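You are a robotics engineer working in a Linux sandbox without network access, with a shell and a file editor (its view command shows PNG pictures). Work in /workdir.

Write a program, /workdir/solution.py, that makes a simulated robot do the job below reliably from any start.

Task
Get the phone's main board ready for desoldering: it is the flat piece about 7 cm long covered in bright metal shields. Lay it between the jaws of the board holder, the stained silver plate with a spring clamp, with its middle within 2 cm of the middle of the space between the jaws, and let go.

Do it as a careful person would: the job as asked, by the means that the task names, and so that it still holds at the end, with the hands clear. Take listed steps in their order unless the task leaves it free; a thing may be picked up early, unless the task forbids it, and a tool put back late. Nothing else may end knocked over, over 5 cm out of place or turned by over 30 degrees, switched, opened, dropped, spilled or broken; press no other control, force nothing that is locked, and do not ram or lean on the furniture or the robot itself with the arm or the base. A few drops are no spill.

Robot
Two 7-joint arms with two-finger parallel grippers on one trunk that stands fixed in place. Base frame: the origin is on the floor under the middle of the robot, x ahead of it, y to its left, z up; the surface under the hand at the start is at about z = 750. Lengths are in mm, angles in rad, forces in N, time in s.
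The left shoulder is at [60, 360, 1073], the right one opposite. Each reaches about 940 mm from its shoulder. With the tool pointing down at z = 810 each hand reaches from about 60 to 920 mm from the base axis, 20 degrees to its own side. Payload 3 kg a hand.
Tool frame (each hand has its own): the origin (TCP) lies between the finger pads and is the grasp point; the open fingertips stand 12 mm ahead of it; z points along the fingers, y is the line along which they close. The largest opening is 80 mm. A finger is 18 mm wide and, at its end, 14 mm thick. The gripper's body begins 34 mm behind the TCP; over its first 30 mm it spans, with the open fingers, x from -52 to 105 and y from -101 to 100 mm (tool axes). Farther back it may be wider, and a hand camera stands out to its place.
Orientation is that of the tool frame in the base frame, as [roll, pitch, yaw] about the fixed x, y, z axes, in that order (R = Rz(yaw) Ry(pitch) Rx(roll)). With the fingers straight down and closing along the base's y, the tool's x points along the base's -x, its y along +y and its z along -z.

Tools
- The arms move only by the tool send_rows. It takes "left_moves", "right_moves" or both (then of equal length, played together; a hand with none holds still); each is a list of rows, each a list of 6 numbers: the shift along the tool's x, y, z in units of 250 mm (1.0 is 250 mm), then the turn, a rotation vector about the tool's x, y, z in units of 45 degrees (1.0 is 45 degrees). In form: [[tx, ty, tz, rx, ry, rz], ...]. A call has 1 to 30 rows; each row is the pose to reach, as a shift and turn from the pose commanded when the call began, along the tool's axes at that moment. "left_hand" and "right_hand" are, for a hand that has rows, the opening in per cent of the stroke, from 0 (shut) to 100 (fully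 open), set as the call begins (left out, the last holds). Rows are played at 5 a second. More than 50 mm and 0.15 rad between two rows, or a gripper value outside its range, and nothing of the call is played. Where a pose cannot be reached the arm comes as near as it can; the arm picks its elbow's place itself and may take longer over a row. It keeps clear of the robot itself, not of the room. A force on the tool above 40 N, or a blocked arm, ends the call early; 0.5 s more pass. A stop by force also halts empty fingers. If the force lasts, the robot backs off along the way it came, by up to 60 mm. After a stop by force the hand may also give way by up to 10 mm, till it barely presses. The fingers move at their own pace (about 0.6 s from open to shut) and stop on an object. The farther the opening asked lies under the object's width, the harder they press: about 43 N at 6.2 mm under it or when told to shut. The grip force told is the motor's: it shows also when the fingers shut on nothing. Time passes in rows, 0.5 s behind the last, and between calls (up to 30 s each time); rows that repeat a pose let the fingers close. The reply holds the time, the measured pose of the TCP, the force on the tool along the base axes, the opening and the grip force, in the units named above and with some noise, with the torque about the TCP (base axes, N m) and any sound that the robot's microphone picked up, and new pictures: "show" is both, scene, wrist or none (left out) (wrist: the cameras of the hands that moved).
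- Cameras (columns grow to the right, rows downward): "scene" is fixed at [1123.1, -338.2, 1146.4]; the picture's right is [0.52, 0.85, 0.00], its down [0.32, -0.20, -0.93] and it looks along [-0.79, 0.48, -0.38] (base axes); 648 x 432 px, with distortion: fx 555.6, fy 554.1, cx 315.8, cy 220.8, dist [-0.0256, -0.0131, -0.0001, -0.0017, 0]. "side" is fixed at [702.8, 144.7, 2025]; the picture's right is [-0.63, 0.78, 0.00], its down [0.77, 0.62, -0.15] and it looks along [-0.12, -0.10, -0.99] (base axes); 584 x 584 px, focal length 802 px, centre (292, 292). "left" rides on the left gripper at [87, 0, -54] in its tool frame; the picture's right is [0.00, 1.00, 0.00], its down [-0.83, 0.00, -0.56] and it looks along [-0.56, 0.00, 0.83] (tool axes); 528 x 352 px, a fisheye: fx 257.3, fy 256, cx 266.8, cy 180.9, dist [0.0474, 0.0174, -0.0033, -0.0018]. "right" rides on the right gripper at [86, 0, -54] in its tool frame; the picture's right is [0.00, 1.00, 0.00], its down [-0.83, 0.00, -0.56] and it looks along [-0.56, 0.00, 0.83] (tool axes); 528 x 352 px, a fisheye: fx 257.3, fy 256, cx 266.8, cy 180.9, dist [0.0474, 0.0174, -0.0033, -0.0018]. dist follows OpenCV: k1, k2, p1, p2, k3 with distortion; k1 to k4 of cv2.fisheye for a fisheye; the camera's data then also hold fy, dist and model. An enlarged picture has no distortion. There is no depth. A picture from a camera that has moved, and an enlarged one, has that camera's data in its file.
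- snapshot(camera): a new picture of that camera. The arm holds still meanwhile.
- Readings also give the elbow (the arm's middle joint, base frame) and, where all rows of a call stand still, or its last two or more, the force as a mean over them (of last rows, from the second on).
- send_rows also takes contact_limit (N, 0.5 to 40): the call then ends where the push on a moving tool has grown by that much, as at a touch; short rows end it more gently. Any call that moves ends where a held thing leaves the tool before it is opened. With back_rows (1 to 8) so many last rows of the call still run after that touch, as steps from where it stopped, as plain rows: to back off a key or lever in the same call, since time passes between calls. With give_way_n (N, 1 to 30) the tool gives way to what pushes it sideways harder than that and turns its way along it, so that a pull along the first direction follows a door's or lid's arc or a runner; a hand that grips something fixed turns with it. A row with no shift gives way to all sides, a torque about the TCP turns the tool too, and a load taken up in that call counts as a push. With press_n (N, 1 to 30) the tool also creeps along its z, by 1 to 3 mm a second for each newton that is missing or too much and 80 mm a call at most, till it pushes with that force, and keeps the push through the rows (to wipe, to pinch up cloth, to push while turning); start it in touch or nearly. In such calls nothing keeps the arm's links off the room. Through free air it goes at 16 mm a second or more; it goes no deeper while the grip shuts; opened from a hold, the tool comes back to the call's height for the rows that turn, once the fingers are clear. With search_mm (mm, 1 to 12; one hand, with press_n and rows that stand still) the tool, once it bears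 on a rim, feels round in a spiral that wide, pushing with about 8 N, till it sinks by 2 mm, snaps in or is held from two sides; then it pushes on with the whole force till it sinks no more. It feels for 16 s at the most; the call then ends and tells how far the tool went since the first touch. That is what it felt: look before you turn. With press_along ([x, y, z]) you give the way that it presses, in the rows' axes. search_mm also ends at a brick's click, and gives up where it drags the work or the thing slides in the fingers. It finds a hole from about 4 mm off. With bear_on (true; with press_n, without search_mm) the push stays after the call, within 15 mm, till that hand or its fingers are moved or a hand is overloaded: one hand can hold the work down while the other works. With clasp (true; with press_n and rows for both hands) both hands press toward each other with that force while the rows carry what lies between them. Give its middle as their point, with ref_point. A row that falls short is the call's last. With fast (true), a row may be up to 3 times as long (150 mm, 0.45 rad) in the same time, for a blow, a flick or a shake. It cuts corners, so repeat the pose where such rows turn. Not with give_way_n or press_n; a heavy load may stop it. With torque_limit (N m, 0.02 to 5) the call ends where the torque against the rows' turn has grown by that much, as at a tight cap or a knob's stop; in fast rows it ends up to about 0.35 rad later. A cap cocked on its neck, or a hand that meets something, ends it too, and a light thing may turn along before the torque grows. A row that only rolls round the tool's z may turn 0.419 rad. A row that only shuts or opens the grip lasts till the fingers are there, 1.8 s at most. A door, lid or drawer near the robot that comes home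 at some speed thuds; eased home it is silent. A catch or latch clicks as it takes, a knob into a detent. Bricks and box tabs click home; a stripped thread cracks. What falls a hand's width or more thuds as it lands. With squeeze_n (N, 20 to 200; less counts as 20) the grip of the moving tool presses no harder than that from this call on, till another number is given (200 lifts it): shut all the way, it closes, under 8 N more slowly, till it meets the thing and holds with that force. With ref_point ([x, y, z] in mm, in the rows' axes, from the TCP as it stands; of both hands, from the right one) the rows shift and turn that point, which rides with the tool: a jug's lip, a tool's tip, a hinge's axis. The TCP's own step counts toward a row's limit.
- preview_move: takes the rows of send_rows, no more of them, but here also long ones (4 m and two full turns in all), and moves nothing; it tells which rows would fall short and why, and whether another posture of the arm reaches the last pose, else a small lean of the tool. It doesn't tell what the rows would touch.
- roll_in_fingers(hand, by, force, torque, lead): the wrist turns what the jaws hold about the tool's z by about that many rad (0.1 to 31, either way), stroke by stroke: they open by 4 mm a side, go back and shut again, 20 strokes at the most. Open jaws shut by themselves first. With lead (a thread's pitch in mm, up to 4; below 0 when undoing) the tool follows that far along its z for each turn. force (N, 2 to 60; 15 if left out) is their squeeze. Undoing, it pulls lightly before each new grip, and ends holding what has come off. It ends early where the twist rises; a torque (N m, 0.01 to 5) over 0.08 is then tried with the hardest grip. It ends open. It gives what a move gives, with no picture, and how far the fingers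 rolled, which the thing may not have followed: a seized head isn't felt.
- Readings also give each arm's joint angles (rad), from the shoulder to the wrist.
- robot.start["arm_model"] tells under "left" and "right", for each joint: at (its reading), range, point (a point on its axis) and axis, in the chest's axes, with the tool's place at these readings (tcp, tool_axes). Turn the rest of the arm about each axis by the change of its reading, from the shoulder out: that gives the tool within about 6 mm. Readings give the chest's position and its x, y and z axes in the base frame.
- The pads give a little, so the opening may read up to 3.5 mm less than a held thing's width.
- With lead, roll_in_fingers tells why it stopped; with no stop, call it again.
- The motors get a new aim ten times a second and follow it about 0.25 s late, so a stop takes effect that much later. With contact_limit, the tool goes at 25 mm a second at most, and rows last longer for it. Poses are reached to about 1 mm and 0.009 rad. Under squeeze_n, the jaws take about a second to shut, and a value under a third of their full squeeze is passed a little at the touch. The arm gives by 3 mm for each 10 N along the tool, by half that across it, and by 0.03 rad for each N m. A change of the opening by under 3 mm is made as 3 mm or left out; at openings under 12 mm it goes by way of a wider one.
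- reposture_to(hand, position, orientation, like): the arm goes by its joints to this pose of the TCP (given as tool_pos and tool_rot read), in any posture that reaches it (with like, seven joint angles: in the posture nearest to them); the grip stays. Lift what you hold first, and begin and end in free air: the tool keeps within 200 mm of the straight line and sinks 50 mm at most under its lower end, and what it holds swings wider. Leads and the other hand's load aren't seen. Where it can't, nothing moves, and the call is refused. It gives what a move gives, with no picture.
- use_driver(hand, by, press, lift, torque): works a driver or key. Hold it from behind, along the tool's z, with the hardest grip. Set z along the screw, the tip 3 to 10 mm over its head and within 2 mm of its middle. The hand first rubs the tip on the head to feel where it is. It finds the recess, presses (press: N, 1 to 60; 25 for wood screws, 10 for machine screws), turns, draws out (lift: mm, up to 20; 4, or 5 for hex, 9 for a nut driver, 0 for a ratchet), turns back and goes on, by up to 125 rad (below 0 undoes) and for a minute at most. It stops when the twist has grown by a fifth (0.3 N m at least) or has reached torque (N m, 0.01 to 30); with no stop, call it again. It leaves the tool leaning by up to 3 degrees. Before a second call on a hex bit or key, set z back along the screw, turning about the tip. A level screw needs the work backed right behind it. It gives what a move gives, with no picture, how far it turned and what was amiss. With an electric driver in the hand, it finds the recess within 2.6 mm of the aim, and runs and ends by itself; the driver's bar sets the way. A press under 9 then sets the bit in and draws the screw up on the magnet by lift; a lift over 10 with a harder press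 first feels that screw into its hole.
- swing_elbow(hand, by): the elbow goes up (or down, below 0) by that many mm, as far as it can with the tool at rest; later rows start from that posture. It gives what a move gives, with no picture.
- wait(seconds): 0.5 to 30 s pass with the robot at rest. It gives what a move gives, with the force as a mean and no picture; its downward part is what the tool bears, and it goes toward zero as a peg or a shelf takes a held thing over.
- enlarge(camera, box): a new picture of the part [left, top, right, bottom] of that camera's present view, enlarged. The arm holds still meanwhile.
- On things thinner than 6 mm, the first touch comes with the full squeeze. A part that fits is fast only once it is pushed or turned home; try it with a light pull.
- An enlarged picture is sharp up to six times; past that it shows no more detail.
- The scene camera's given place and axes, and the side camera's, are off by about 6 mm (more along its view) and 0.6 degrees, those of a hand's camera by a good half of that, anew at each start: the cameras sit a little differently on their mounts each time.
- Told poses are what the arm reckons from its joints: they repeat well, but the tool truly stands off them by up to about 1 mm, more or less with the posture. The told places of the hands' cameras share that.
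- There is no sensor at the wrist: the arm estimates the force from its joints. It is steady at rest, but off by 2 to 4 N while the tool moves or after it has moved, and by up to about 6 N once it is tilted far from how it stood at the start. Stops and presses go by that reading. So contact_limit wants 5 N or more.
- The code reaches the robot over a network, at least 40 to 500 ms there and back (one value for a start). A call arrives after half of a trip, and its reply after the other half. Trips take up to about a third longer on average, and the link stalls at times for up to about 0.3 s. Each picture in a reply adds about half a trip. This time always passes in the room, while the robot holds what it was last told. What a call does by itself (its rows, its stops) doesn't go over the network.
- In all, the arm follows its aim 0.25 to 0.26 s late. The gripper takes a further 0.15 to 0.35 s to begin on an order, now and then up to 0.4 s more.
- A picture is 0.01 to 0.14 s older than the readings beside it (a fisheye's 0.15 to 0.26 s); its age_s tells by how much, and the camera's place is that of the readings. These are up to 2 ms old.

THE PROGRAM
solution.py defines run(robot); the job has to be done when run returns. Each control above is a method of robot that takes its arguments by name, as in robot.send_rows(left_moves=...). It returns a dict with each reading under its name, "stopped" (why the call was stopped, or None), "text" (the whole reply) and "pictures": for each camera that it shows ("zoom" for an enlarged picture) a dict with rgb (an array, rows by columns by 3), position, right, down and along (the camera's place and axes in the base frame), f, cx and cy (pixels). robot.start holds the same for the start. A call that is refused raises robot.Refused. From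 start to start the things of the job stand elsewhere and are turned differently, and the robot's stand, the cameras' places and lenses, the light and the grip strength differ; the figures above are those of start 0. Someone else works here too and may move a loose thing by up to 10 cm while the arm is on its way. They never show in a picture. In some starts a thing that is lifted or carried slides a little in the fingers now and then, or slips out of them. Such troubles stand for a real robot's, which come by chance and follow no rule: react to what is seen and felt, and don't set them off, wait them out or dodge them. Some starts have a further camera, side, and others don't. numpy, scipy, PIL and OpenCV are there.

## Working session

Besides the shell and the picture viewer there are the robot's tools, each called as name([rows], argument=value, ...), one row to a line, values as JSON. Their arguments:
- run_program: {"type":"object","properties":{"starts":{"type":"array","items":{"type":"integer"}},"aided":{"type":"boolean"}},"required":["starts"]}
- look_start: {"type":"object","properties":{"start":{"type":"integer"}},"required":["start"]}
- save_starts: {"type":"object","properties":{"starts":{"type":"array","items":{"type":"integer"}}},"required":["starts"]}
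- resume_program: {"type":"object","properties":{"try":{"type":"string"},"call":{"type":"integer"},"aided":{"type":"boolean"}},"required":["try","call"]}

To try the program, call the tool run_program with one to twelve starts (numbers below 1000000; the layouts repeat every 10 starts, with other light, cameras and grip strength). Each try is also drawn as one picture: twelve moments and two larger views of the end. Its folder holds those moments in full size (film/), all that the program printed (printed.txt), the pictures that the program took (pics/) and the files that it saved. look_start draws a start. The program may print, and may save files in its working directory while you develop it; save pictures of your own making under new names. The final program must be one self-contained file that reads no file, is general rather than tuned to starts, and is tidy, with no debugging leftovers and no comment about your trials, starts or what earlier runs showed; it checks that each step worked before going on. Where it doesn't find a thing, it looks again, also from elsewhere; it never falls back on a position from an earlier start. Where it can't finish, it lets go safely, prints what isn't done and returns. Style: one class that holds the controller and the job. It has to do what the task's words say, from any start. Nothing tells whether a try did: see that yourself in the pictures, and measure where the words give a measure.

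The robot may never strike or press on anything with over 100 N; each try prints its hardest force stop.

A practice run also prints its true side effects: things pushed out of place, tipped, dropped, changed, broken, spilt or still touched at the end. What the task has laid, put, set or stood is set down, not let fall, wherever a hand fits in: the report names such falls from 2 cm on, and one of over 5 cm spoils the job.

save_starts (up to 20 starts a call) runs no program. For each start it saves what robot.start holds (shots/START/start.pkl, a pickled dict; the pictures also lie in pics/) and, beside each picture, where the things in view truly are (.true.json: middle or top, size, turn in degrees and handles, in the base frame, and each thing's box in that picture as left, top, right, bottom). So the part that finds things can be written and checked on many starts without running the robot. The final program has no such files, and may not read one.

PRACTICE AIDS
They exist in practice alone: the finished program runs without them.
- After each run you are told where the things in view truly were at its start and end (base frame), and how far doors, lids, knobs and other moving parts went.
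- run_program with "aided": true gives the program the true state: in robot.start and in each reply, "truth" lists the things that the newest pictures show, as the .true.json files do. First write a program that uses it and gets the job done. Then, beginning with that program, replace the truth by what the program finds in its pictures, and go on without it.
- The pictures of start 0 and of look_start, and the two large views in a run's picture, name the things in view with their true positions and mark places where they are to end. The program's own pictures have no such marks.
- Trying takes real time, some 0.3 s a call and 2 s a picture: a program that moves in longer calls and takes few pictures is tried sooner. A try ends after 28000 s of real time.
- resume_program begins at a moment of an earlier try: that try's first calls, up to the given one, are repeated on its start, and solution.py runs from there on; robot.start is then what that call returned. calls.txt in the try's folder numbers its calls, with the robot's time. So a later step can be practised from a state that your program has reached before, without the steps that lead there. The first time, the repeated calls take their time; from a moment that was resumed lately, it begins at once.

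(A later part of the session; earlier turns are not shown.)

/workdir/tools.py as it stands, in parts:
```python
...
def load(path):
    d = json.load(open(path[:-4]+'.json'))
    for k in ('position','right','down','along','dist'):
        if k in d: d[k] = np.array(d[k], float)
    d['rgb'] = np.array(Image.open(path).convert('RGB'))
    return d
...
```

View /workdir/runs/042_start287/film.png

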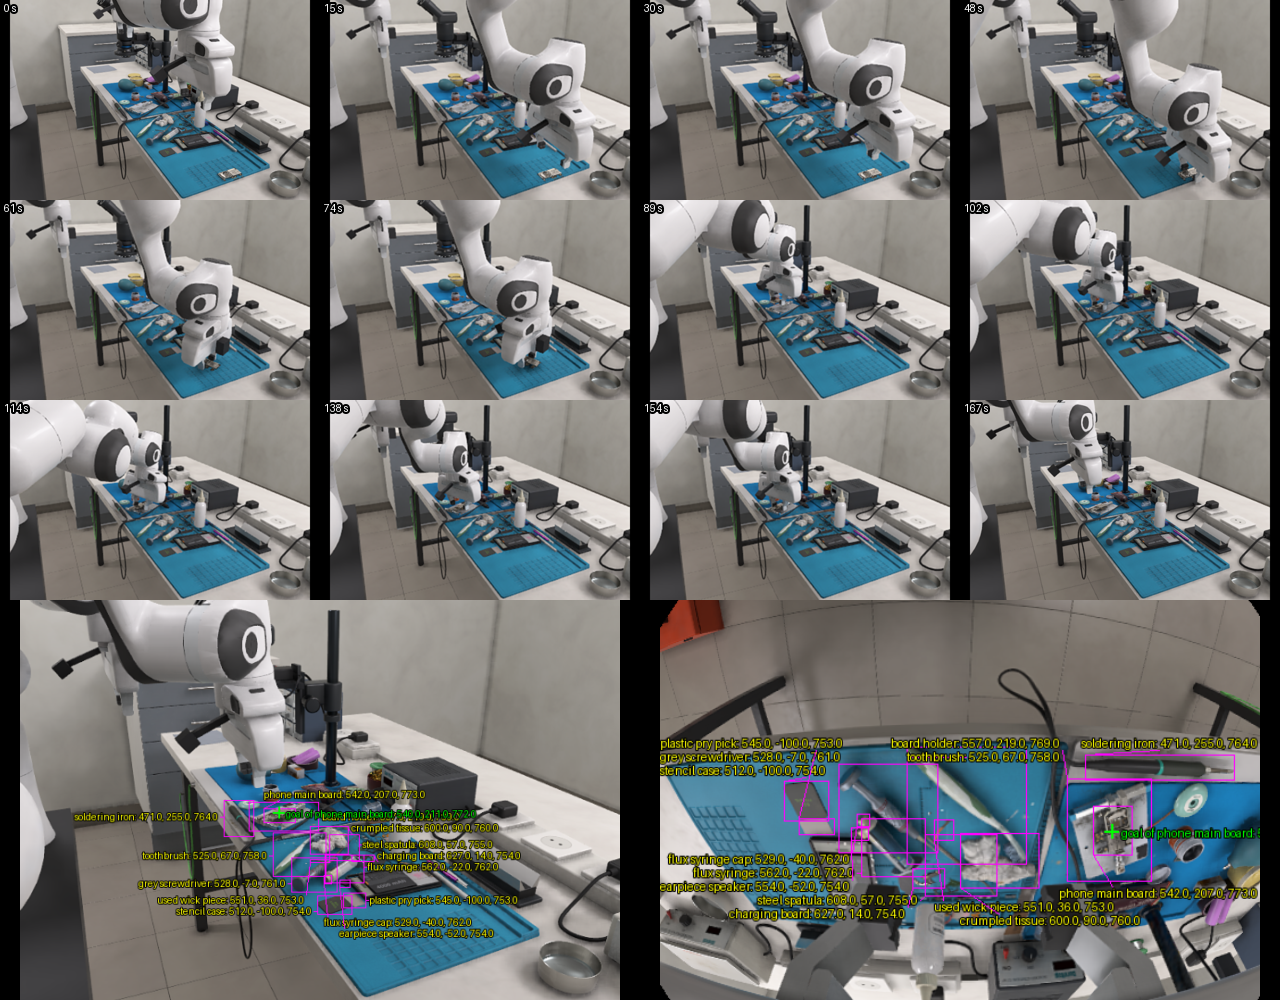

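```bash
cd /workdir; python - <<'EOF'
import glob,json,numpy as np
for f in sorted(glob.glob('runs/042_start287/pics/*_zoom.json')):
    d=json.load(open(f)); print(f[-13:-10], np.round(d['position']), 'right', np.round(d['right'],2), 'along', np.round(d['along'],2))
EOF
tail -12 runs/042_start287/calls.txt | tr '\n' ';'
```

```text
004 [ 419.   91. 1116.] right [-0.  1.  0.] along [ 0.56  0.   -0.83]
009 [ 414. -261. 1014.] right [-0.  1.  0.] along [ 0.56  0.   -0.83]
012 [ 528. -265.  876.] right [0. 1. 0.] along [ 0.56  0.   -0.83]
020 [ 528. -266.  875.] right [-0.  1.  0.] along [ 0.56  0.   -0.83]
022 [ 528. -266.  875.] right [-0.  1.  0.] along [ 0.56  0.   -0.83]
035 [ 528. -265.  819.] right [-0.  1.  0.] along [ 0.56  0.   -0.83]
050 [ 552. -120.  858.] right [ 0.91  0.41 -0.  ] along [ 0.23 -0.51 -0.83]
053 [467. 182. 871.] right [-0.4   0.92  0.01] along [ 0.38  0.17 -0.91]
055 [468. 176. 858.] right [-0.4   0.92 -0.  ] along [ 0.38  0.16 -0.91]
064 [475. 180. 850.] right [-0.4   0.91 -0.  ] along [ 0.38  0.17 -0.91]
069 [476. 180. 848.] right [-0.4   0.91  0.01] along [ 0.38  0.17 -0.91]
074 [482. 181. 853.] right [-0.4   0.92  0.02] along [ 0.32  0.15 -0.94]
077 [485. 181. 856.] right [-0.4   0.91  0.02] along [ 0.28  0.15 -0.95]
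082 [477. 177. 888.] right [-0.4   0.91  0.02] along [ 0.32  0.16 -0.94]
083 [477. 177. 888.] right [-0.4   0.91  0.02] along [ 0.32  0.16 -0.94]
085 [456. 167. 887.] right [-0.42  0.91 -0.  ] along [ 0.55  0.25 -0.8 ]
094 [459. 168. 827.] right [-0.42  0.91 -0.  ] along [ 0.55  0.25 -0.79]
098 [462. 174. 838.] right [-0.41  0.91 -0.04] along [ 0.5   0.19 -0.84]
104 [454. 169. 865.] right [-0.41  0.91 -0.03] along [ 0.56  0.23 -0.8 ]
105 [454. 169. 865.] right [-0.41  0.91 -0.03] along [ 0.56  0.23 -0.8 ]
72 147.3 s send_rows;73 147.6 s enlarge;74 150.2 s send_rows;75 151.9 s send_rows;76 153.4 s send_rows;77 153.7 s enlarge;78 157.5 s send_rows;79 160.0 s send_rows;80 162.1 s send_rows;81 162.4 s enlarge;82 163.2 s enlarge;83 166.7 s send_rows;
```

run_program(starts=[1400,2511,3622,4733,5844,6955,7066,8177,9288,10399,11502,12617])

```text
start 1400: the program ran to its end; ended at 218 s after 119 calls; force stops 0; side effects: none; picture: runs/043_start1400/film.png
truly, at the start (base frame, mm): phone main board middle [612.0, -195.0, 754.0], turned -90.0 degrees; holder jaws top [543.0, 265.0, 772.0], turned -64.0 degrees; ring light thumbscrew middle [538.0, 407.0, 971.0], turned to -0.0 degrees (shut 0.0, open 360.0); zoom knob middle [522.0, 427.0, 997.0], turned to 0.0 degrees (shut 0.0, open 270.0); soldering iron middle [471.0, 305.0, 764.0], turned 180.0 degrees; holder jaw middle [569.0, 278.0, 771.0], slid to -3.0 (shut -3.0, open 8.0); board holder middle [560.0, 273.0, 769.0], turned -64.0 degrees; focus knob middle [661.0, 374.0, 965.0], turned to -0.2 degrees (shut -300.0, open 300.0); copper wick end middle [550.0, 306.0, 765.0], turned to 0.0 degrees (shut -60.0, open 60.0); copper wick root middle [528.0, 331.0, 763.0], turned to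 2.2 degrees (shut -60.0, open 60.0); solder wick spool middle [511.0, 355.0, 764.0], turned -90.0 degrees; stencil case middle [512.0, -50.0, 754.0], turned -90.0 degrees; microscope head middle [562.0, 450.0, 1048.0], slid to -0.0 (shut -20.0, open 20.0); plastic pry pick middle [545.0, -50.0, 753.0], turned -90.0 degrees; solder paste jar middle [566.0, 370.0, 775.0], turned 10.0 degrees; toothbrush middle [525.0, 117.0, 758.0], turned 129.0 degrees
truly, at the end (base frame, mm): phone main board middle [546.0, 262.0, 773.0], turned -65.0 degrees; holder jaws top [544.0, 266.0, 772.0], turned -64.0 degrees; grey screwdriver middle [528.0, 43.0, 761.0], turned 125.0 degrees; flux syringe cap middle [529.0, 10.0, 762.0], turned 118.0 degrees; toothbrush middle [525.0, 117.0, 758.0], turned 129.0 degrees; used wick piece middle [551.0, 86.0, 753.0], turned -90.0 degrees; flux syringe middle [562.0, 28.0, 762.0], turned 118.0 degrees; earpiece speaker middle [554.0, -2.0, 754.0], turned -89.0 degrees; stencil case middle [512.0, -50.0, 754.0], turned -90.0 degrees; plastic pry pick middle [545.0, -50.0, 753.0], turned -90.0 degrees; steel spatula middle [608.0, 107.0, 755.0], turned 128.0 degrees; crumpled tissue middle [600.0, 140.0, 760.0]; charging board middle [627.0, 64.0, 754.0], turned -90.0 degrees; alcohol bottle cap middle [697.0, 62.0, 868.0], turned -138.0 degrees; flex cable middle [633.0, 39.0, 755.0], turned -90.0 degrees; phone battery middle [617.0, -30.0, 760.0], turned -91.0 degrees
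truly, parts that move: ring light thumbscrew turns from 0 (shut) to 360 (open) degrees: -0 at the start, -0 to -0 on the way, -0 at the end; zoom knob turns from 0 (shut) to 270 (open) degrees: 0 at the start, 0 to 0 on the way, 0 at the end; holder jaw slides from -3 (shut) to 8 (open) mm: -3 at the start, -3 to 3.1 on the way, -0 at the end; focus knob turns from -300 (shut) to 300 (open) degrees: -0.2 at the start, -0.2 to -0.2 on the way, -0.2 at the end; copper wick end turns from -60 (shut) to 60 (open) degrees: 0 at the start, 0 to 0 on the way, 0 at the end; copper wick root turns from -60 (shut) to 60 (open) degrees: 2.2 at the start, 2.2 to 2.3 on the way, 2.3 at the end; microscope head slides from -20 (shut) to 20 (open) mm: -0 at the start, -0 to -0 on the way, -0 at the end; plate temperature dial turns from 0 (shut) to 270 (open) degrees: 0 at the start, 0 to 0 on the way, 0 at the end
attempt: stopped in row 7 (right hand): the held thing left the tool; the commanded pose is now the measured one
attempt: stopped in row 4 (right hand): the held thing left the tool; the commanded pose is now the measured one
The board is clamped between the jaws of the holder.

start 2511: the program ran to its end; ended at 100 s after 61 calls; force stops 0; side effects: none; picture: runs/043_start2511/film.png
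truly, at the start (base frame, mm): phone main board middle [588.0, -278.0, 754.0], turned -90.0 degrees; holder jaws top [543.0, 165.0, 772.0], turned -64.0 degrees; ring light thumbscrew middle [538.0, 307.0, 971.0], turned to -0.0 degrees (shut 0.0, open 360.0); zoom knob middle [522.0, 327.0, 997.0], turned to 0.0 degrees (shut 0.0, open 270.0); soldering iron middle [471.0, 205.0, 764.0], turned 180.0 degrees; stencil case middle [512.0, -150.0, 754.0], turned -90.0 degrees; plastic pry pick middle [545.0, -150.0, 753.0], turned -90.0 degrees; board holder middle [560.0, 173.0, 769.0], turned -64.0 degrees; holder jaw middle [569.0, 178.0, 771.0], slid to -3.0 (shut -3.0, open 8.0); copper wick end middle [550.0, 206.0, 765.0], turned to 0.0 degrees (shut -60.0, open 60.0); copper wick middle middle [540.0, 219.0, 764.0], turned to 0.2 degrees (shut -60.0, open 60.0); copper wick root middle [528.0, 231.0, 763.0], turned to 2.2 degrees (shut -60.0, open 60.0); focus knob middle [661.0, 274.0, 965.0], turned to -0.2 degrees (shut -300.0, open 300.0); toothbrush middle [525.0, 17.0, 758.0], turned 129.0 degrees; phone battery middle [617.0, -130.0, 760.0], turned -91.0 degrees; solder wick spool middle [511.0, 255.0, 764.0], turned -90.0 degrees
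truly, at the end (base frame, mm): phone main board middle [545.0, 161.0, 773.0], turned -65.0 degrees; holder jaws top [543.0, 165.0, 772.0], turned -64.0 degrees; toothbrush middle [525.0, 17.0, 758.0], turned 129.0 degrees; used wick piece middle [551.0, -14.0, 753.0], turned -90.0 degrees; soldering iron middle [471.0, 205.0, 764.0], turned 180.0 degrees; grey screwdriver middle [528.0, -57.0, 761.0], turned 125.0 degrees; board holder middle [560.0, 173.0, 769.0], turned -64.0 degrees; crumpled tissue middle [600.0, 40.0, 760.0]; holder jaw middle [572.0, 179.0, 771.0], slid to 0.0 (shut -3.0, open 8.0); zoom knob middle [522.0, 327.0, 997.0], turned to 0.0 degrees (shut 0.0, open 270.0); flux syringe cap middle [529.0, -90.0, 762.0], turned 118.0 degrees; steel spatula middle [608.0, 7.0, 755.0], turned 128.0 degrees; flux syringe middle [562.0, -72.0, 762.0], turned 118.0 degrees; copper wick end middle [550.0, 206.0, 765.0], turned to 0.0 degrees (shut -60.0, open 60.0); copper wick middle middle [540.0, 219.0, 764.0], turned to 0.2 degrees (shut -60.0, open 60.0); soldering iron cord middle [491.0, 95.0, 687.0]
truly, parts that move: ring light thumbscrew turns from 0 (shut) to 360 (open) degrees: -0 at the start, -0 to -0 on the way, -0 at the end; zoom knob turns from 0 (shut) to 270 (open) degrees: 0 at the start, 0 to 0 on the way, 0 at the end; holder jaw slides from -3 (shut) to 8 (open) mm: -3 at the start, -3 to 1.1 on the way, 0 at the end; copper wick end turns from -60 (shut) to 60 (open) degrees: 0 at the start, 0 to 0 on the way, 0 at the end; copper wick middle turns from -60 (shut) to 60 (open) degrees: 0.2 at the start, 0.2 to 0.2 on the way, 0.2 at the end; copper wick root turns from -60 (shut) to 60 (open) degrees: 2.2 at the start, 2.2 to 2.2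 on the way, 2.2 at the end; focus knob turns from -300 (shut) to 300 (open) degrees: -0.2 at the start, -0.2 to -0.2 on the way, -0.2 at the end; microscope head slides from -20 (shut) to 20 (open) mm: -0 at the start, -0 to -0 on the way, -0 at the end
attempt: the board has moved
The board is clamped between the jaws of the holder.

start 3622: the program ran to its end; ended at 202 s after 117 calls; force stops 0; side effects: none; picture: runs/043_start3622/film.png
truly, at the start (base frame, mm): phone main board middle [607.0, -195.0, 754.0], turned -90.0 degrees; holder jaws top [543.0, 265.0, 772.0], turned -64.0 degrees; ring light thumbscrew middle [538.0, 407.0, 971.0], turned to -0.0 degrees (shut 0.0, open 360.0); zoom knob middle [522.0, 427.0, 997.0], turned to 0.0 degrees (shut 0.0, open 270.0); focus knob middle [661.0, 374.0, 965.0], turned to -0.2 degrees (shut -300.0, open 300.0); microscope head middle [562.0, 450.0, 1048.0], slid to -0.0 (shut -20.0, open 20.0); soldering iron middle [471.0, 305.0, 764.0], turned 180.0 degrees; holder jaw middle [569.0, 278.0, 771.0], slid to -3.0 (shut -3.0, open 8.0); board holder middle [560.0, 273.0, 769.0], turned -64.0 degrees; toothbrush middle [525.0, 117.0, 758.0], turned 129.0 degrees; solder wick spool middle [511.0, 355.0, 764.0], turned -90.0 degrees; crumpled tissue middle [600.0, 140.0, 760.0]; solder paste jar middle [566.0, 370.0, 775.0], turned 10.0 degrees; black screwdriver middle [644.0, 284.0, 768.0], turned -174.0 degrees; ring light switch middle [630.0, 488.0, 1023.0], turned to 44.0 degrees (shut 0.0, open 44.0); glue tube cap middle [666.0, 276.0, 776.0], turned 174.0 degrees
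truly, at the end (base frame, mm): phone main board middle [546.0, 261.0, 773.0], turned -65.0 degrees; holder jaws top [544.0, 265.0, 772.0], turned -64.0 degrees; grey screwdriver middle [528.0, 43.0, 761.0], turned 125.0 degrees; flux syringe cap middle [529.0, 10.0, 762.0], turned 118.0 degrees; toothbrush middle [525.0, 117.0, 758.0], turned 129.0 degrees; used wick piece middle [551.0, 86.0, 753.0], turned -90.0 degrees; flux syringe middle [562.0, 28.0, 762.0], turned 118.0 degrees; earpiece speaker middle [554.0, -2.0, 754.0], turned -89.0 degrees; stencil case middle [512.0, -50.0, 754.0], turned -90.0 degrees; plastic pry pick middle [545.0, -50.0, 753.0], turned -90.0 degrees; steel spatula middle [608.0, 107.0, 755.0], turned 128.0 degrees; crumpled tissue middle [600.0, 140.0, 760.0]; charging board middle [627.0, 64.0, 754.0], turned -90.0 degrees; flex cable middle [633.0, 39.0, 755.0], turned -90.0 degrees; phone battery middle [617.0, -30.0, 760.0], turned -91.0 degrees; alcohol bottle cap middle [697.0, 62.0, 868.0], turned -138.0 degrees
truly, parts that move: ring light thumbscrew turns from 0 (shut) to 360 (open) degrees: -0 at the start, -0 to -0 on the way, -0 at the end; zoom knob turns from 0 (shut) to 270 (open) degrees: 0 at the start, 0 to 0 on the way, 0 at the end; focus knob turns from -300 (shut) to 300 (open) degrees: -0.2 at the start, -0.2 to -0.2 on the way, -0.2 at the end; microscope head slides from -20 (shut) to 20 (open) mm: -0 at the start, -0 to -0 on the way, -0 at the end; holder jaw slides from -3 (shut) to 8 (open) mm: -3 at the start, -3 to 1.4 on the way, -0 at the end; ring light switch turns from 0 (shut) to 44 (open) degrees: 44 at the start, 44 to 44 on the way, 44 at the end; plate temperature dial turns from 0 (shut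) to 270 (open) degrees: 0 at the start, 0 to 0 on the way, 0 at the end; copper wick root turns from -60 (shut) to 60 (open) degrees: 2.2 at the start, 2.2 to 2.2 on the way, 2.2 at the end
attempt: stopped in row 5 (right hand): the held thing left the tool; the commanded pose is now the measured one
attempt: stopped in row 4 (right hand): the held thing left the tool; the commanded pose is now the measured one
The board is clamped between the jaws of the holder.

start 4733: the program ran to its end; ended at 120 s after 55 calls; force stops 0; side effects: none; picture: runs/043_start4733/film.png
truly, at the start (base frame, mm): phone main board middle [584.0, -218.0, 754.0], turned -90.0 degrees; holder jaws top [543.0, 215.0, 772.0], turned -64.0 degrees; ring light thumbscrew middle [538.0, 357.0, 971.0], turned to -0.0 degrees (shut 0.0, open 360.0); zoom knob middle [522.0, 377.0, 997.0], turned to 0.0 degrees (shut 0.0, open 270.0); microscope head middle [562.0, 400.0, 1048.0], slid to -0.0 (shut -20.0, open 20.0); focus knob middle [661.0, 324.0, 965.0], turned to -0.2 degrees (shut -300.0, open 300.0); soldering iron middle [471.0, 255.0, 764.0], turned 180.0 degrees; board holder middle [560.0, 223.0, 769.0], turned -64.0 degrees; holder jaw middle [569.0, 228.0, 771.0], slid to -3.0 (shut -3.0, open 8.0); solder wick spool middle [511.0, 305.0, 764.0], turned -90.0 degrees; stencil case middle [512.0, -100.0, 754.0], turned -90.0 degrees; plastic pry pick middle [545.0, -100.0, 753.0], turned -90.0 degrees; solder paste jar middle [566.0, 320.0, 775.0], turned 10.0 degrees; flux syringe cap middle [529.0, -40.0, 762.0], turned 118.0 degrees; toothbrush middle [525.0, 67.0, 758.0], turned 129.0 degrees; earpiece speaker middle [554.0, -52.0, 754.0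], turned -89.0 degrees
truly, at the end (base frame, mm): phone main board middle [545.0, 211.0, 773.0], turned -65.0 degrees; holder jaws top [543.0, 215.0, 772.0], turned -64.0 degrees; toothbrush middle [525.0, 67.0, 758.0], turned 129.0 degrees; grey screwdriver middle [528.0, -7.0, 761.0], turned 125.0 degrees; used wick piece middle [551.0, 36.0, 753.0], turned -90.0 degrees; flux syringe cap middle [529.0, -40.0, 762.0], turned 118.0 degrees; flux syringe middle [562.0, -22.0, 762.0], turned 118.0 degrees; crumpled tissue middle [600.0, 90.0, 760.0]; steel spatula middle [608.0, 57.0, 755.0], turned 128.0 degrees; earpiece speaker middle [554.0, -52.0, 754.0], turned -89.0 degrees; stencil case middle [512.0, -100.0, 754.0], turned -90.0 degrees; zoom knob middle [522.0, 377.0, 997.0], turned to 0.0 degrees (shut 0.0, open 270.0); soldering iron middle [471.0, 255.0, 764.0], turned 180.0 degrees; charging board middle [627.0, 14.0, 754.0], turned -90.0 degrees; board holder middle [560.0, 223.0, 769.0], turned -64.0 degrees; plastic pry pick middle [545.0, -100.0, 753.0], turned -90.0 degrees
truly, parts that move: ring light thumbscrew turns from 0 (shut) to 360 (open) degrees: -0 at the start, -0 to -0 on the way, -0 at the end; zoom knob turns from 0 (shut) to 270 (open) degrees: 0 at the start, 0 to 0 on the way, 0 at the end; microscope head slides from -20 (shut) to 20 (open) mm: -0 at the start, -0 to -0 on the way, -0 at the end; focus knob turns from -300 (shut) to 300 (open) degrees: -0.2 at the start, -0.2 to -0.2 on the way, -0.2 at the end; holder jaw slides from -3 (shut) to 8 (open) mm: -3 at the start, -3 to 0.9 on the way, -0 at the end; tweezers arm turns from 0 (shut) to 3 (open) degrees: -0 at the start, -0 to -0 on the way, -0 at the end; copper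 wick end turns from -60 (shut) to 60 (open) degrees: 0 at the start, 0 to 0 on the way, 0 at the end; copper wick middle turns from -60 (shut) to 60 (open) degrees: 0.2 at the start, 0.2 to 0.2 on the way, 0.2 at the end
The board is clamped between the jaws of the holder.

start 5844: the program ran to its end; ended at 136 s after 82 calls; force stops 0; side effects: none; picture: runs/043_start5844/film.png
truly, at the start (base frame, mm): phone main board middle [581.0, -258.0, 754.0], turned -90.0 degrees; holder jaws top [543.0, 215.0, 772.0], turned -64.0 degrees; ring light thumbscrew middle [538.0, 357.0, 971.0], turned to -0.0 degrees (shut 0.0, open 360.0); zoom knob middle [522.0, 377.0, 997.0], turned to 0.0 degrees (shut 0.0, open 270.0); soldering iron middle [471.0, 255.0, 764.0], turned 180.0 degrees; board holder middle [560.0, 223.0, 769.0], turned -64.0 degrees; holder jaw middle [569.0, 228.0, 771.0], slid to -3.0 (shut -3.0, open 8.0); solder wick spool middle [511.0, 305.0, 764.0], turned -90.0 degrees; microscope head middle [562.0, 400.0, 1048.0], slid to -0.0 (shut -20.0, open 20.0); focus knob middle [661.0, 324.0, 965.0], turned to -0.2 degrees (shut -300.0, open 300.0); toothbrush middle [525.0, 67.0, 758.0], turned 129.0 degrees; solder paste jar middle [566.0, 320.0, 775.0], turned 10.0 degrees; crumpled tissue middle [600.0, 90.0, 760.0]; black screwdriver middle [644.0, 234.0, 768.0], turned -174.0 degrees; stencil case middle [512.0, -100.0, 754.0], turned -90.0 degrees; soldering iron cord middle [491.0, 145.0, 687.0]
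truly, at the end (base frame, mm): phone main board middle [545.0, 212.0, 773.0], turned -65.0 degrees; holder jaws top [544.0, 215.0, 772.0], turned -64.0 degrees; toothbrush middle [525.0, 67.0, 758.0], turned 129.0 degrees; grey screwdriver middle [528.0, -7.0, 761.0], turned 125.0 degrees; used wick piece middle [551.0, 36.0, 753.0], turned -90.0 degrees; flux syringe cap middle [529.0, -40.0, 762.0], turned 118.0 degrees; flux syringe middle [562.0, -22.0, 762.0], turned 118.0 degrees; crumpled tissue middle [600.0, 90.0, 760.0]; steel spatula middle [608.0, 57.0, 755.0], turned 128.0 degrees; earpiece speaker middle [554.0, -52.0, 754.0], turned -89.0 degrees; stencil case middle [512.0, -100.0, 754.0], turned -90.0 degrees; zoom knob middle [522.0, 377.0, 997.0], turned to 0.0 degrees (shut 0.0, open 270.0); soldering iron middle [471.0, 255.0, 764.0], turned 180.0 degrees; board holder middle [561.0, 224.0, 769.0], turned -64.0 degrees; charging board middle [627.0, 14.0, 754.0], turned -90.0 degrees; plastic pry pick middle [545.0, -100.0, 753.0], turned -90.0 degrees
truly, parts that move: ring light thumbscrew turns from 0 (shut) to 360 (open) degrees: -0 at the start, -0 to -0 on the way, -0 at the end; zoom knob turns from 0 (shut) to 270 (open) degrees: 0 at the start, 0 to 0 on the way, 0 at the end; holder jaw slides from -3 (shut) to 8 (open) mm: -3 at the start, -3 to 3.4 on the way, -0 at the end; microscope head slides from -20 (shut) to 20 (open) mm: -0 at the start, -0 to -0 on the way, -0 at the end; focus knob turns from -300 (shut) to 300 (open) degrees: -0.2 at the start, -0.2 to -0.2 on the way, -0.2 at the end; copper wick end turns from -60 (shut) to 60 (open) degrees: 0 at the start, 0 to 0 on the way, 0 at the end; tweezers arm turns from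 0 (shut) to 3 (open) degrees: -0 at the start, -0 to -0 on the way, -0 at the end; copper wick middle turns from -60 (shut) to 60 (open) degrees: 0.2 at the start, 0.2 to 0.2 on the way, 0.2 at the end
attempt: the board has moved
attempt: stopped in row 8 (right hand): the held thing left the tool; the commanded pose is now the measured one
The board is clamped between the jaws of the holder.

start 6955: the program ran to its end; ended at 123 s after 57 calls; force stops 0; side effects: none; picture: runs/043_start6955/film.png
truly, at the start (base frame, mm): phone main board middle [543.0, -255.0, 754.0], turned -90.0 degrees; holder jaws top [493.0, 215.0, 772.0], turned -64.0 degrees; ring light thumbscrew middle [488.0, 357.0, 971.0], turned to -0.0 degrees (shut 0.0, open 360.0); focus knob middle [611.0, 324.0, 965.0], turned to -0.2 degrees (shut -300.0, open 300.0); zoom knob middle [472.0, 377.0, 997.0], turned to 0.0 degrees (shut 0.0, open 270.0); microscope head middle [512.0, 400.0, 1048.0], slid to -0.0 (shut -20.0, open 20.0); ring light switch middle [580.0, 439.0, 1023.0], turned to 44.0 degrees (shut 0.0, open 44.0); holder jaw middle [519.0, 228.0, 771.0], slid to -3.0 (shut -3.0, open 8.0); board holder middle [510.0, 223.0, 769.0], turned -64.0 degrees; copper wick end middle [500.0, 256.0, 765.0], turned to 0.0 degrees (shut -60.0, open 60.0); copper wick middle middle [490.0, 270.0, 764.0], turned to 0.2 degrees (shut -60.0, open 60.0); solder paste jar middle [516.0, 320.0, 775.0], turned 10.0 degrees; glue tube cap middle [616.0, 226.0, 776.0], turned 174.0 degrees; black screwdriver middle [594.0, 235.0, 768.0], turned -174.0 degrees; solder wick spool middle [461.0, 305.0, 764.0], turned -90.0 degrees; soldering iron middle [421.0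, 255.0, 764.0], turned 180.0 degrees
truly, at the end (base frame, mm): phone main board middle [496.0, 211.0, 773.0], turned -64.0 degrees; holder jaws top [494.0, 216.0, 772.0], turned -64.0 degrees; toothbrush middle [475.0, 67.0, 758.0], turned 129.0 degrees; used wick piece middle [501.0, 36.0, 753.0], turned -90.0 degrees; grey screwdriver middle [478.0, -7.0, 761.0], turned 125.0 degrees; flux syringe middle [512.0, -22.0, 762.0], turned 118.0 degrees; flux syringe cap middle [479.0, -40.0, 762.0], turned 118.0 degrees; crumpled tissue middle [550.0, 90.0, 760.0]; zoom knob middle [472.0, 377.0, 997.0], turned to 0.0 degrees (shut 0.0, open 270.0); steel spatula middle [558.0, 57.0, 755.0], turned 128.0 degrees; ring light thumbscrew middle [488.0, 357.0, 971.0], turned to -0.0 degrees (shut 0.0, open 360.0); alcohol bottle cap middle [647.0, 12.0, 868.0], turned -138.0 degrees; earpiece speaker middle [504.0, -52.0, 754.0], turned -89.0 degrees; charging board middle [577.0, 14.0, 754.0], turned -90.0 degrees; green film scrap middle [587.0, 44.0, 753.0], turned -90.0 degrees; flex cable middle [583.0, -11.0, 755.0], turned -90.0 degrees
truly, parts that move: ring light thumbscrew turns from 0 (shut) to 360 (open) degrees: -0 at the start, -0 to -0 on the way, -0 at the end; focus knob turns from -300 (shut) to 300 (open) degrees: -0.2 at the start, -0.2 to -0.2 on the way, -0.2 at the end; zoom knob turns from 0 (shut) to 270 (open) degrees: 0 at the start, 0 to 0 on the way, 0 at the end; microscope head slides from -20 (shut) to 20 (open) mm: -0 at the start, -0 to -0 on the way, -0 at the end; ring light switch turns from 0 (shut) to 44 (open) degrees: 44 at the start, 44 to 44 on the way, 44 at the end; holder jaw slides from -3 (shut) to 8 (open) mm: -3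 at the start, -3 to 2 on the way, -0 at the end; copper wick end turns from -60 (shut) to 60 (open) degrees: 0 at the start, 0 to 0 on the way, 0 at the end; copper wick middle turns from -60 (shut) to 60 (open) degrees: 0.2 at the start, 0.2 to 0.2 on the way, 0.2 at the end
The board is clamped between the jaws of the holder.

start 7066: the program ran to its end; ended at 263 s after 149 calls; force stops 0; side effects: none; picture: runs/043_start7066/film.png
truly, at the start (base frame, mm): phone main board middle [609.0, -259.0, 754.0], turned -90.0 degrees; holder jaws top [543.0, 165.0, 772.0], turned -64.0 degrees; zoom knob middle [522.0, 327.0, 997.0], turned to 0.0 degrees (shut 0.0, open 270.0); ring light thumbscrew middle [538.0, 307.0, 971.0], turned to -0.0 degrees (shut 0.0, open 360.0); microscope head middle [562.0, 350.0, 1048.0], slid to -0.0 (shut -20.0, open 20.0); focus knob middle [661.0, 274.0, 965.0], turned to -0.2 degrees (shut -300.0, open 300.0); soldering iron middle [471.0, 205.0, 764.0], turned 180.0 degrees; solder wick spool middle [511.0, 255.0, 764.0], turned -90.0 degrees; copper wick middle middle [540.0, 220.0, 764.0], turned to 0.2 degrees (shut -60.0, open 60.0); copper wick end middle [550.0, 206.0, 765.0], turned to 0.0 degrees (shut -60.0, open 60.0); holder jaw middle [569.0, 178.0, 771.0], slid to -3.0 (shut -3.0, open 8.0); board holder middle [560.0, 173.0, 769.0], turned -64.0 degrees; solder paste jar middle [566.0, 270.0, 775.0], turned 10.0 degrees; plastic pry pick middle [545.0, -150.0, 753.0], turned -90.0 degrees; stencil case middle [512.0, -150.0, 754.0], turned -90.0 degrees; steel dipping dish middle [705.0, -410.0, 764.0], turned -90.0 degrees
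truly, at the end (base frame, mm): phone main board middle [531.0, 155.0, 773.0], turned -65.0 degrees; holder jaws top [530.0, 158.0, 772.0], turned -65.0 degrees; toothbrush middle [525.0, 17.0, 758.0], turned 129.0 degrees; soldering iron middle [467.0, 204.0, 764.0], turned 179.0 degrees; used wick piece middle [551.0, -14.0, 753.0], turned -90.0 degrees; board holder middle [547.0, 166.0, 769.0], turned -65.0 degrees; grey screwdriver middle [528.0, -57.0, 761.0], turned 125.0 degrees; holder jaw middle [558.0, 172.0, 771.0], slid to -0.0 (shut -3.0, open 8.0); crumpled tissue middle [600.0, 40.0, 760.0]; copper wick end middle [547.0, 208.0, 778.0], turned to 0.1 degrees (shut -60.0, open 60.0); zoom knob middle [522.0, 327.0, 997.0], turned to 0.0 degrees (shut 0.0, open 270.0); flux syringe cap middle [529.0, -90.0, 762.0], turned 118.0 degrees; steel spatula middle [608.0, 7.0, 755.0], turned 128.0 degrees; flux syringe middle [562.0, -72.0, 762.0], turned 118.0 degrees; copper wick middle middle [538.0, 220.0, 772.0], turned to 0.6 degrees (shut -60.0, open 60.0); copper wick root middle [527.0, 231.0, 766.0], turned to 21.4 degrees (shut -60.0, open 60.0)
truly, parts that move: zoom knob turns from 0 (shut) to 270 (open) degrees: 0 at the start, 0 to 0 on the way, 0 at the end; ring light thumbscrew turns from 0 (shut) to 360 (open) degrees: -0 at the start, -0 to -0 on the way, -0 at the end; microscope head slides from -20 (shut) to 20 (open) mm: -0 at the start, -0 to -0 on the way, -0 at the end; focus knob turns from -300 (shut) to 300 (open) degrees: -0.2 at the start, -0.2 to -0.2 on the way, -0.2 at the end; copper wick middle turns from -60 (shut) to 60 (open) degrees: 0.2 at the start, 0.2 to 0.6 on the way, 0.6 at the end; copper wick end turns from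 -60 (shut) to 60 (open) degrees: 0 at the start, 0 to 0.1 on the way, 0.1 at the end; holder jaw slides from -3 (shut) to 8 (open) mm: -3 at the start, -3 to 1.3 on the way, -0 at the end; tweezers arm turns from 0 (shut) to 3 (open) degrees: -0 at the start, -0 to -0 on the way, -0 at the end
attempt: stopped in row 2 (right hand): the held thing left the tool; the commanded pose is now the measured one
attempt: the board's edge is not in the sprung jaw
attempt: the holder is not where it was
The board is clamped between the jaws of the holder.

start 8177: the program ran to its end; ended at 107 s after 55 calls; force stops 0; side effects: none; picture: runs/043_start8177/film.png
truly, at the start (base frame, mm): phone main board middle [617.0, -266.0, 754.0], turned -90.0 degrees; holder jaws top [543.0, 215.0, 772.0], turned -64.0 degrees; ring light thumbscrew middle [538.0, 357.0, 971.0], turned to -0.0 degrees (shut 0.0, open 360.0); zoom knob middle [522.0, 377.0, 997.0], turned to 0.0 degrees (shut 0.0, open 270.0); microscope head middle [562.0, 400.0, 1048.0], slid to -0.0 (shut -20.0, open 20.0); focus knob middle [661.0, 324.0, 965.0], turned to -0.2 degrees (shut -300.0, open 300.0); holder jaw middle [569.0, 228.0, 771.0], slid to -3.0 (shut -3.0, open 8.0); copper wick middle middle [540.0, 270.0, 764.0], turned to 0.2 degrees (shut -60.0, open 60.0); copper wick end middle [550.0, 256.0, 765.0], turned to 0.0 degrees (shut -60.0, open 60.0); soldering iron middle [471.0, 255.0, 764.0], turned 180.0 degrees; board holder middle [560.0, 223.0, 769.0], turned -64.0 degrees; solder wick spool middle [511.0, 305.0, 764.0], turned -90.0 degrees; solder paste jar middle [566.0, 320.0, 775.0], turned 10.0 degrees; stencil case middle [512.0, -100.0, 754.0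], turned -90.0 degrees; plastic pry pick middle [545.0, -100.0, 753.0], turned -90.0 degrees; black screwdriver middle [644.0, 235.0, 768.0], turned -174.0 degrees
truly, at the end (base frame, mm): phone main board middle [545.0, 212.0, 773.0], turned -64.0 degrees; holder jaws top [543.0, 215.0, 772.0], turned -64.0 degrees; toothbrush middle [525.0, 67.0, 758.0], turned 129.0 degrees; grey screwdriver middle [528.0, -7.0, 761.0], turned 125.0 degrees; used wick piece middle [551.0, 36.0, 753.0], turned -90.0 degrees; flux syringe cap middle [529.0, -40.0, 762.0], turned 118.0 degrees; flux syringe middle [562.0, -22.0, 762.0], turned 118.0 degrees; crumpled tissue middle [600.0, 90.0, 760.0]; steel spatula middle [608.0, 57.0, 755.0], turned 128.0 degrees; earpiece speaker middle [554.0, -52.0, 754.0], turned -89.0 degrees; stencil case middle [512.0, -100.0, 754.0], turned -90.0 degrees; zoom knob middle [522.0, 377.0, 997.0], turned to 0.0 degrees (shut 0.0, open 270.0); soldering iron middle [471.0, 255.0, 764.0], turned 180.0 degrees; charging board middle [627.0, 14.0, 754.0], turned -90.0 degrees; board holder middle [560.0, 223.0, 769.0], turned -64.0 degrees; plastic pry pick middle [545.0, -100.0, 753.0], turned -90.0 degrees
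truly, parts that move: ring light thumbscrew turns from 0 (shut) to 360 (open) degrees: -0 at the start, -0 to -0 on the way, -0 at the end; zoom knob turns from 0 (shut) to 270 (open) degrees: 0 at the start, 0 to 0 on the way, 0 at the end; microscope head slides from -20 (shut) to 20 (open) mm: -0 at the start, -0 to -0 on the way, -0 at the end; focus knob turns from -300 (shut) to 300 (open) degrees: -0.2 at the start, -0.2 to -0.2 on the way, -0.2 at the end; holder jaw slides from -3 (shut) to 8 (open) mm: -3 at the start, -3 to 1.4 on the way, -0 at the end; copper wick middle turns from -60 (shut) to 60 (open) degrees: 0.2 at the start, 0.2 to 0.2 on the way, 0.2 at the end; copper wick end turns from -60 (shut) to 60 (open) degrees: 0 at the start, 0 to 0 on the way, 0 at the end; tweezers arm turns from 0 (shut) to 3 (open) degrees: -0 at the start, -0 to -0 on the way, -0 at the end
The board is clamped between the jaws of the holder.

start 9288: the program ran to its end; ended at 109 s after 60 calls; force stops 0; side effects: none; picture: runs/043_start9288/film.png
truly, at the start (base frame, mm): phone main board middle [616.0, -245.0, 754.0], turned -90.0 degrees; holder jaws top [543.0, 215.0, 772.0], turned -64.0 degrees; ring light thumbscrew middle [538.0, 357.0, 971.0], turned to -0.0 degrees (shut 0.0, open 360.0); zoom knob middle [522.0, 377.0, 997.0], turned to 0.0 degrees (shut 0.0, open 270.0); microscope head middle [562.0, 400.0, 1048.0], slid to -0.0 (shut -20.0, open 20.0); focus knob middle [661.0, 324.0, 965.0], turned to -0.2 degrees (shut -300.0, open 300.0); holder jaw middle [569.0, 228.0, 771.0], slid to -3.0 (shut -3.0, open 8.0); soldering iron middle [471.0, 255.0, 764.0], turned 180.0 degrees; board holder middle [560.0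, 223.0, 769.0], turned -64.0 degrees; solder wick spool middle [511.0, 305.0, 764.0], turned -90.0 degrees; solder paste jar middle [566.0, 320.0, 775.0], turned 10.0 degrees; black screwdriver middle [644.0, 234.0, 768.0], turned -174.0 degrees; glue tube cap middle [666.0, 226.0, 776.0], turned 174.0 degrees; green chip middle [608.0, 344.0, 761.0], turned -94.0 degrees; grey chip middle [596.0, 358.0, 761.0], turned -94.0 degrees; paste jar lid middle [635.0, 319.0, 764.0], turned -90.0 degrees
truly, at the end (base frame, mm): phone main board middle [545.0, 211.0, 774.0], turned -64.0 degrees; holder jaws top [543.0, 215.0, 772.0], turned -64.0 degrees; toothbrush middle [525.0, 67.0, 758.0], turned 129.0 degrees; grey screwdriver middle [528.0, -7.0, 761.0], turned 125.0 degrees; used wick piece middle [551.0, 36.0, 753.0], turned -90.0 degrees; flux syringe cap middle [529.0, -40.0, 762.0], turned 118.0 degrees; flux syringe middle [562.0, -22.0, 762.0], turned 118.0 degrees; crumpled tissue middle [600.0, 90.0, 760.0]; steel spatula middle [608.0, 57.0, 755.0], turned 128.0 degrees; earpiece speaker middle [554.0, -52.0, 754.0], turned -89.0 degrees; stencil case middle [512.0, -100.0, 754.0], turned -90.0 degrees; zoom knob middle [522.0, 377.0, 997.0], turned to 0.0 degrees (shut 0.0, open 270.0); soldering iron middle [471.0, 255.0, 764.0], turned 180.0 degrees; board holder middle [560.0, 223.0, 769.0], turned -64.0 degrees; charging board middle [627.0, 14.0, 754.0], turned -90.0 degrees; plastic pry pick middle [545.0, -100.0, 753.0], turned -90.0 degrees
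truly, parts that move: ring light thumbscrew turns from 0 (shut) to 360 (open) degrees: -0 at the start, -0 to -0 on the way, -0 at the end; zoom knob turns from 0 (shut) to 270 (open) degrees: 0 at the start, 0 to 0 on the way, 0 at the end; microscope head slides from -20 (shut) to 20 (open) mm: -0 at the start, -0 to -0 on the way, -0 at the end; focus knob turns from -300 (shut) to 300 (open) degrees: -0.2 at the start, -0.2 to -0.2 on the way, -0.2 at the end; holder jaw slides from -3 (shut) to 8 (open) mm: -3 at the start, -3 to 1.6 on the way, -0 at the end; tweezers arm turns from 0 (shut) to 3 (open) degrees: -0 at the start, -0 to -0 on the way, -0 at the end; copper wick middle turns from -60 (shut) to 60 (open) degrees: 0.2 at the start, 0.2 to 0.2 on the way, 0.2 at the end; copper wick root turns from -60 (shut) to 60 (open) degrees: 2.2 at the start, 2.2 to 2.2 on the way, 2.2 at the end
attempt: the board has moved
The board is clamped between the jaws of the holder.

start 10399: the program ran to its end; ended at 127 s after 64 calls; force stops 0; side effects: none; picture: runs/043_start10399/film.png
truly, at the start (base frame, mm): phone main board middle [587.0, -168.0, 754.0], turned -90.0 degrees; holder jaws top [543.0, 265.0, 772.0], turned -64.0 degrees; ring light thumbscrew middle [538.0, 407.0, 971.0], turned to -0.0 degrees (shut 0.0, open 360.0); holder jaw middle [569.0, 278.0, 771.0], slid to -3.0 (shut -3.0, open 8.0); board holder middle [560.0, 273.0, 769.0], turned -64.0 degrees; focus knob middle [661.0, 374.0, 965.0], turned to -0.2 degrees (shut -300.0, open 300.0); soldering iron middle [471.0, 305.0, 764.0], turned 180.0 degrees; copper wick end middle [550.0, 306.0, 765.0], turned to 0.0 degrees (shut -60.0, open 60.0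); toothbrush middle [525.0, 117.0, 758.0], turned 129.0 degrees; copper wick middle middle [540.0, 319.0, 764.0], turned to 0.2 degrees (shut -60.0, open 60.0); crumpled tissue middle [600.0, 140.0, 760.0]; copper wick root middle [528.0, 331.0, 763.0], turned to 2.2 degrees (shut -60.0, open 60.0); black screwdriver middle [644.0, 284.0, 768.0], turned -174.0 degrees; solder wick spool middle [511.0, 355.0, 764.0], turned -90.0 degrees; used wick piece middle [551.0, 86.0, 753.0], turned -90.0 degrees; glue tube cap middle [666.0, 276.0, 776.0], turned 174.0 degrees
truly, at the end (base frame, mm): phone main board middle [546.0, 261.0, 773.0], turned -65.0 degrees; holder jaws top [544.0, 265.0, 772.0], turned -64.0 degrees; grey screwdriver middle [528.0, 43.0, 761.0], turned 125.0 degrees; flux syringe cap middle [529.0, 10.0, 762.0], turned 118.0 degrees; toothbrush middle [525.0, 117.0, 758.0], turned 129.0 degrees; used wick piece middle [551.0, 86.0, 753.0], turned -90.0 degrees; flux syringe middle [562.0, 28.0, 762.0], turned 118.0 degrees; earpiece speaker middle [554.0, -2.0, 754.0], turned -89.0 degrees; stencil case middle [512.0, -50.0, 754.0], turned -90.0 degrees; plastic pry pick middle [545.0, -50.0, 753.0], turned -90.0 degrees; steel spatula middle [608.0, 107.0, 755.0], turned 128.0 degrees; crumpled tissue middle [600.0, 140.0, 760.0]; charging board middle [627.0, 64.0, 754.0], turned -90.0 degrees; flex cable middle [633.0, 39.0, 755.0], turned -90.0 degrees; alcohol bottle cap middle [697.0, 62.0, 868.0], turned -138.0 degrees; phone battery middle [617.0, -30.0, 760.0], turned -91.0 degrees
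truly, parts that move: ring light thumbscrew turns from 0 (shut) to 360 (open) degrees: -0 at the start, -0 to -0 on the way, -0 at the end; holder jaw slides from -3 (shut) to 8 (open) mm: -3 at the start, -3 to 2.2 on the way, -0 at the end; focus knob turns from -300 (shut) to 300 (open) degrees: -0.2 at the start, -0.2 to -0.2 on the way, -0.2 at the end; copper wick end turns from -60 (shut) to 60 (open) degrees: 0 at the start, 0 to 0 on the way, 0 at the end; copper wick middle turns from -60 (shut) to 60 (open) degrees: 0.2 at the start, 0.2 to 0.2 on the way, 0.2 at the end; copper wick root turns from -60 (shut) to 60 (open) degrees: 2.2 at the start, 2.2 to 2.2 on the way, 2.2 at the end; plate temperature dial turns from 0 (shut) to 270 (open) degrees: 0 at the start, 0 to 0 on the way, 0 at the end; microscope head slides from -20 (shut) to 20 (open) mm: -0 at the start, -0 to -0 on the way, -0 at the end
The board is clamped between the jaws of the holder.

start 11502: the program ran to its end; ended at 2147 s after 967 calls; force stops 1, the hardest at 40 N; side effects: none; picture: runs/043_start11502/film.png
truly, at the start (base frame, mm): phone main board middle [607.0, -195.0, 754.0], turned -90.0 degrees; holder jaws top [543.0, 265.0, 772.0], turned -64.0 degrees; soldering iron middle [471.0, 305.0, 764.0], turned 180.0 degrees; zoom knob middle [522.0, 427.0, 997.0], turned to 0.0 degrees (shut 0.0, open 270.0); board holder middle [560.0, 273.0, 769.0], turned -64.0 degrees; holder jaw middle [569.0, 278.0, 771.0], slid to -3.0 (shut -3.0, open 8.0); copper wick end middle [550.0, 306.0, 765.0], turned to 0.0 degrees (shut -60.0, open 60.0); solder wick spool middle [511.0, 355.0, 764.0], turned -90.0 degrees; toothbrush middle [525.0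, 117.0, 758.0], turned 129.0 degrees; microscope head middle [562.0, 450.0, 1048.0], slid to -0.0 (shut -20.0, open 20.0); focus knob middle [661.0, 374.0, 965.0], turned to -0.2 degrees (shut -300.0, open 300.0); solder paste jar middle [566.0, 370.0, 775.0], turned 10.0 degrees; crumpled tissue middle [600.0, 140.0, 760.0]; steel dipping dish middle [705.0, -310.0, 764.0], turned -90.0 degrees; used wick piece middle [551.0, 86.0, 753.0], turned -90.0 degrees; soldering iron cord middle [491.0, 195.0, 687.0]
truly, at the end (base frame, mm): phone main board middle [517.0, 226.0, 774.0], turned 134.0 degrees; holder jaws top [523.0, 220.0, 773.0], turned -45.0 degrees; grey screwdriver middle [528.0, 43.0, 761.0], turned 125.0 degrees; flux syringe cap middle [529.0, 10.0, 762.0], turned 118.0 degrees; toothbrush middle [525.0, 117.0, 758.0], turned 129.0 degrees; used wick piece middle [551.0, 86.0, 753.0], turned -90.0 degrees; flux syringe middle [562.0, 28.0, 762.0], turned 118.0 degrees; earpiece speaker middle [553.0, -2.0, 754.0], turned -88.0 degrees; solder offcut middle [534.0, 154.0, 753.0], turned -90.0 degrees; stencil case middle [512.0, -50.0, 754.0], turned -90.0 degrees; plastic pry pick middle [545.0, -50.0, 753.0], turned -90.0 degrees; steel spatula middle [608.0, 107.0, 755.0], turned 128.0 degrees; crumpled tissue middle [600.0, 140.0, 760.0]; charging board middle [627.0, 64.0, 754.0], turned -90.0 degrees; board holder middle [536.0, 233.0, 770.0], turned -45.0 degrees; flex cable middle [633.0, 39.0, 755.0], turned -90.0 degrees
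truly, parts that move: zoom knob turns from 0 (shut) to 270 (open) degrees: 0 at the start, 0 to 0 on the way, 0 at the end; holder jaw slides from -3 (shut) to 8 (open) mm: -3 at the start, -3 to 3.1 on the way, -0 at the end; copper wick end turns from -60 (shut) to 60 (open) degrees: 0 at the start, 0 to 0 on the way, 0 at the end; microscope head slides from -20 (shut) to 20 (open) mm: -0 at the start, -0 to -0 on the way, -0 at the end; focus knob turns from -300 (shut) to 300 (open) degrees: -0.2 at the start, -0.2 to -0.2 on the way, -0.2 at the end; plate temperature dial turns from 0 (shut) to 270 (open) degrees: 0 at the start, 0 to 0 on the way, 0 at the end; ring light thumbscrew turns from 0 (shut) to 360 (open) degrees: -0 at the start, -0 to -0 on the way, -0 at the end; copper wick root turns from -60 (shut) to 60 (open) degrees: 2.2 at the start, 2.2 to 18.5 on the way, 18.5 at the end
attempt: the board has moved
attempt: a finger has come down on something
attempt: the board's edge is not in the sprung jaw
attempt: the board's edge is not in the sprung jaw
attempt: the holder is not where it was
attempt: the board's edge is not in the sprung jaw
attempt: the holder is not where it was
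attempt: the board is not seen in the hand
attempt: the board is not seen in the hand
The board is clamped between the jaws of the holder.

start 12617: the program ran to its end; ended at 136 s after 70 calls; force stops 0; side effects: none; picture: runs/043_start12617/film.png
truly, at the start (base frame, mm): phone main board middle [617.0, -266.0, 754.0], turned -90.0 degrees; holder jaws top [543.0, 215.0, 772.0], turned -64.0 degrees; focus knob middle [661.0, 324.0, 965.0], turned to -0.2 degrees (shut -300.0, open 300.0); ring light thumbscrew middle [538.0, 357.0, 971.0], turned to -0.0 degrees (shut 0.0, open 360.0); zoom knob middle [522.0, 377.0, 997.0], turned to 0.0 degrees (shut 0.0, open 270.0); microscope head middle [562.0, 400.0, 1048.0], slid to -0.0 (shut -20.0, open 20.0); ring light switch middle [630.0, 438.0, 1023.0], turned to 44.0 degrees (shut 0.0, open 44.0); holder jaw middle [569.0, 228.0, 771.0], slid to -3.0 (shut -3.0, open 8.0); board holder middle [560.0, 223.0, 769.0], turned -64.0 degrees; glue tube cap middle [666.0, 226.0, 776.0], turned 174.0 degrees; black screwdriver middle [644.0, 234.0, 768.0], turned -174.0 degrees; alcohol bottle cap middle [697.0, 12.0, 868.0], turned -138.0 degrees; solder paste jar middle [566.0, 320.0, 775.0], turned 10.0 degrees; soldering iron middle [471.0, 255.0, 764.0], turned 180.0 degrees; glue tube middle [672.0, 285.0, 772.0], turned 174.0 degrees; solder wick spool middle [511.0, 305.0, 764.0], turned -90.0 degrees
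truly, at the end (base frame, mm): phone main board middle [545.0, 211.0, 773.0], turned -64.0 degrees; holder jaws top [543.0, 215.0, 772.0], turned -64.0 degrees; toothbrush middle [525.0, 67.0, 758.0], turned 129.0 degrees; grey screwdriver middle [528.0, -7.0, 761.0], turned 125.0 degrees; used wick piece middle [551.0, 36.0, 753.0], turned -90.0 degrees; flux syringe cap middle [529.0, -40.0, 762.0], turned 118.0 degrees; flux syringe middle [562.0, -22.0, 762.0], turned 118.0 degrees; crumpled tissue middle [600.0, 90.0, 760.0]; steel spatula middle [608.0, 57.0, 755.0], turned 128.0 degrees; earpiece speaker middle [554.0, -52.0, 754.0], turned -89.0 degrees; stencil case middle [512.0, -100.0, 754.0], turned -90.0 degrees; soldering iron middle [471.0, 255.0, 764.0], turned 180.0 degrees; charging board middle [627.0, 14.0, 754.0], turned -90.0 degrees; board holder middle [560.0, 223.0, 769.0], turned -64.0 degrees; plastic pry pick middle [545.0, -100.0, 753.0], turned -90.0 degrees; green film scrap middle [637.0, 44.0, 753.0], turned -90.0 degrees
truly, parts that move: focus knob turns from -300 (shut) to 300 (open) degrees: -0.2 at the start, -0.2 to -0.2 on the way, -0.2 at the end; ring light thumbscrew turns from 0 (shut) to 360 (open) degrees: -0 at the start, -0 to -0 on the way, -0 at the end; zoom knob turns from 0 (shut) to 270 (open) degrees: 0 at the start, 0 to 0 on the way, 0 at the end; microscope head slides from -20 (shut) to 20 (open) mm: -0 at the start, -0 to -0 on the way, -0 at the end; ring light switch turns from 0 (shut) to 44 (open) degrees: 44 at the start, 44 to 44 on the way, 44 at the end; holder jaw slides from -3 (shut) to 8 (open) mm: -3 at the start, -3 to 1.7 on the way, -0 at the end; tweezers arm turns from 0 (shut) to 3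 (open) degrees: -0 at the start, -0 to -0 on the way, -0 at the end; copper wick middle turns from -60 (shut) to 60 (open) degrees: 0.2 at the start, 0.2 to 0.2 on the way, 0.2 at the end
attempt: the board has moved
The board is clamped between the jaws of the holder.
```

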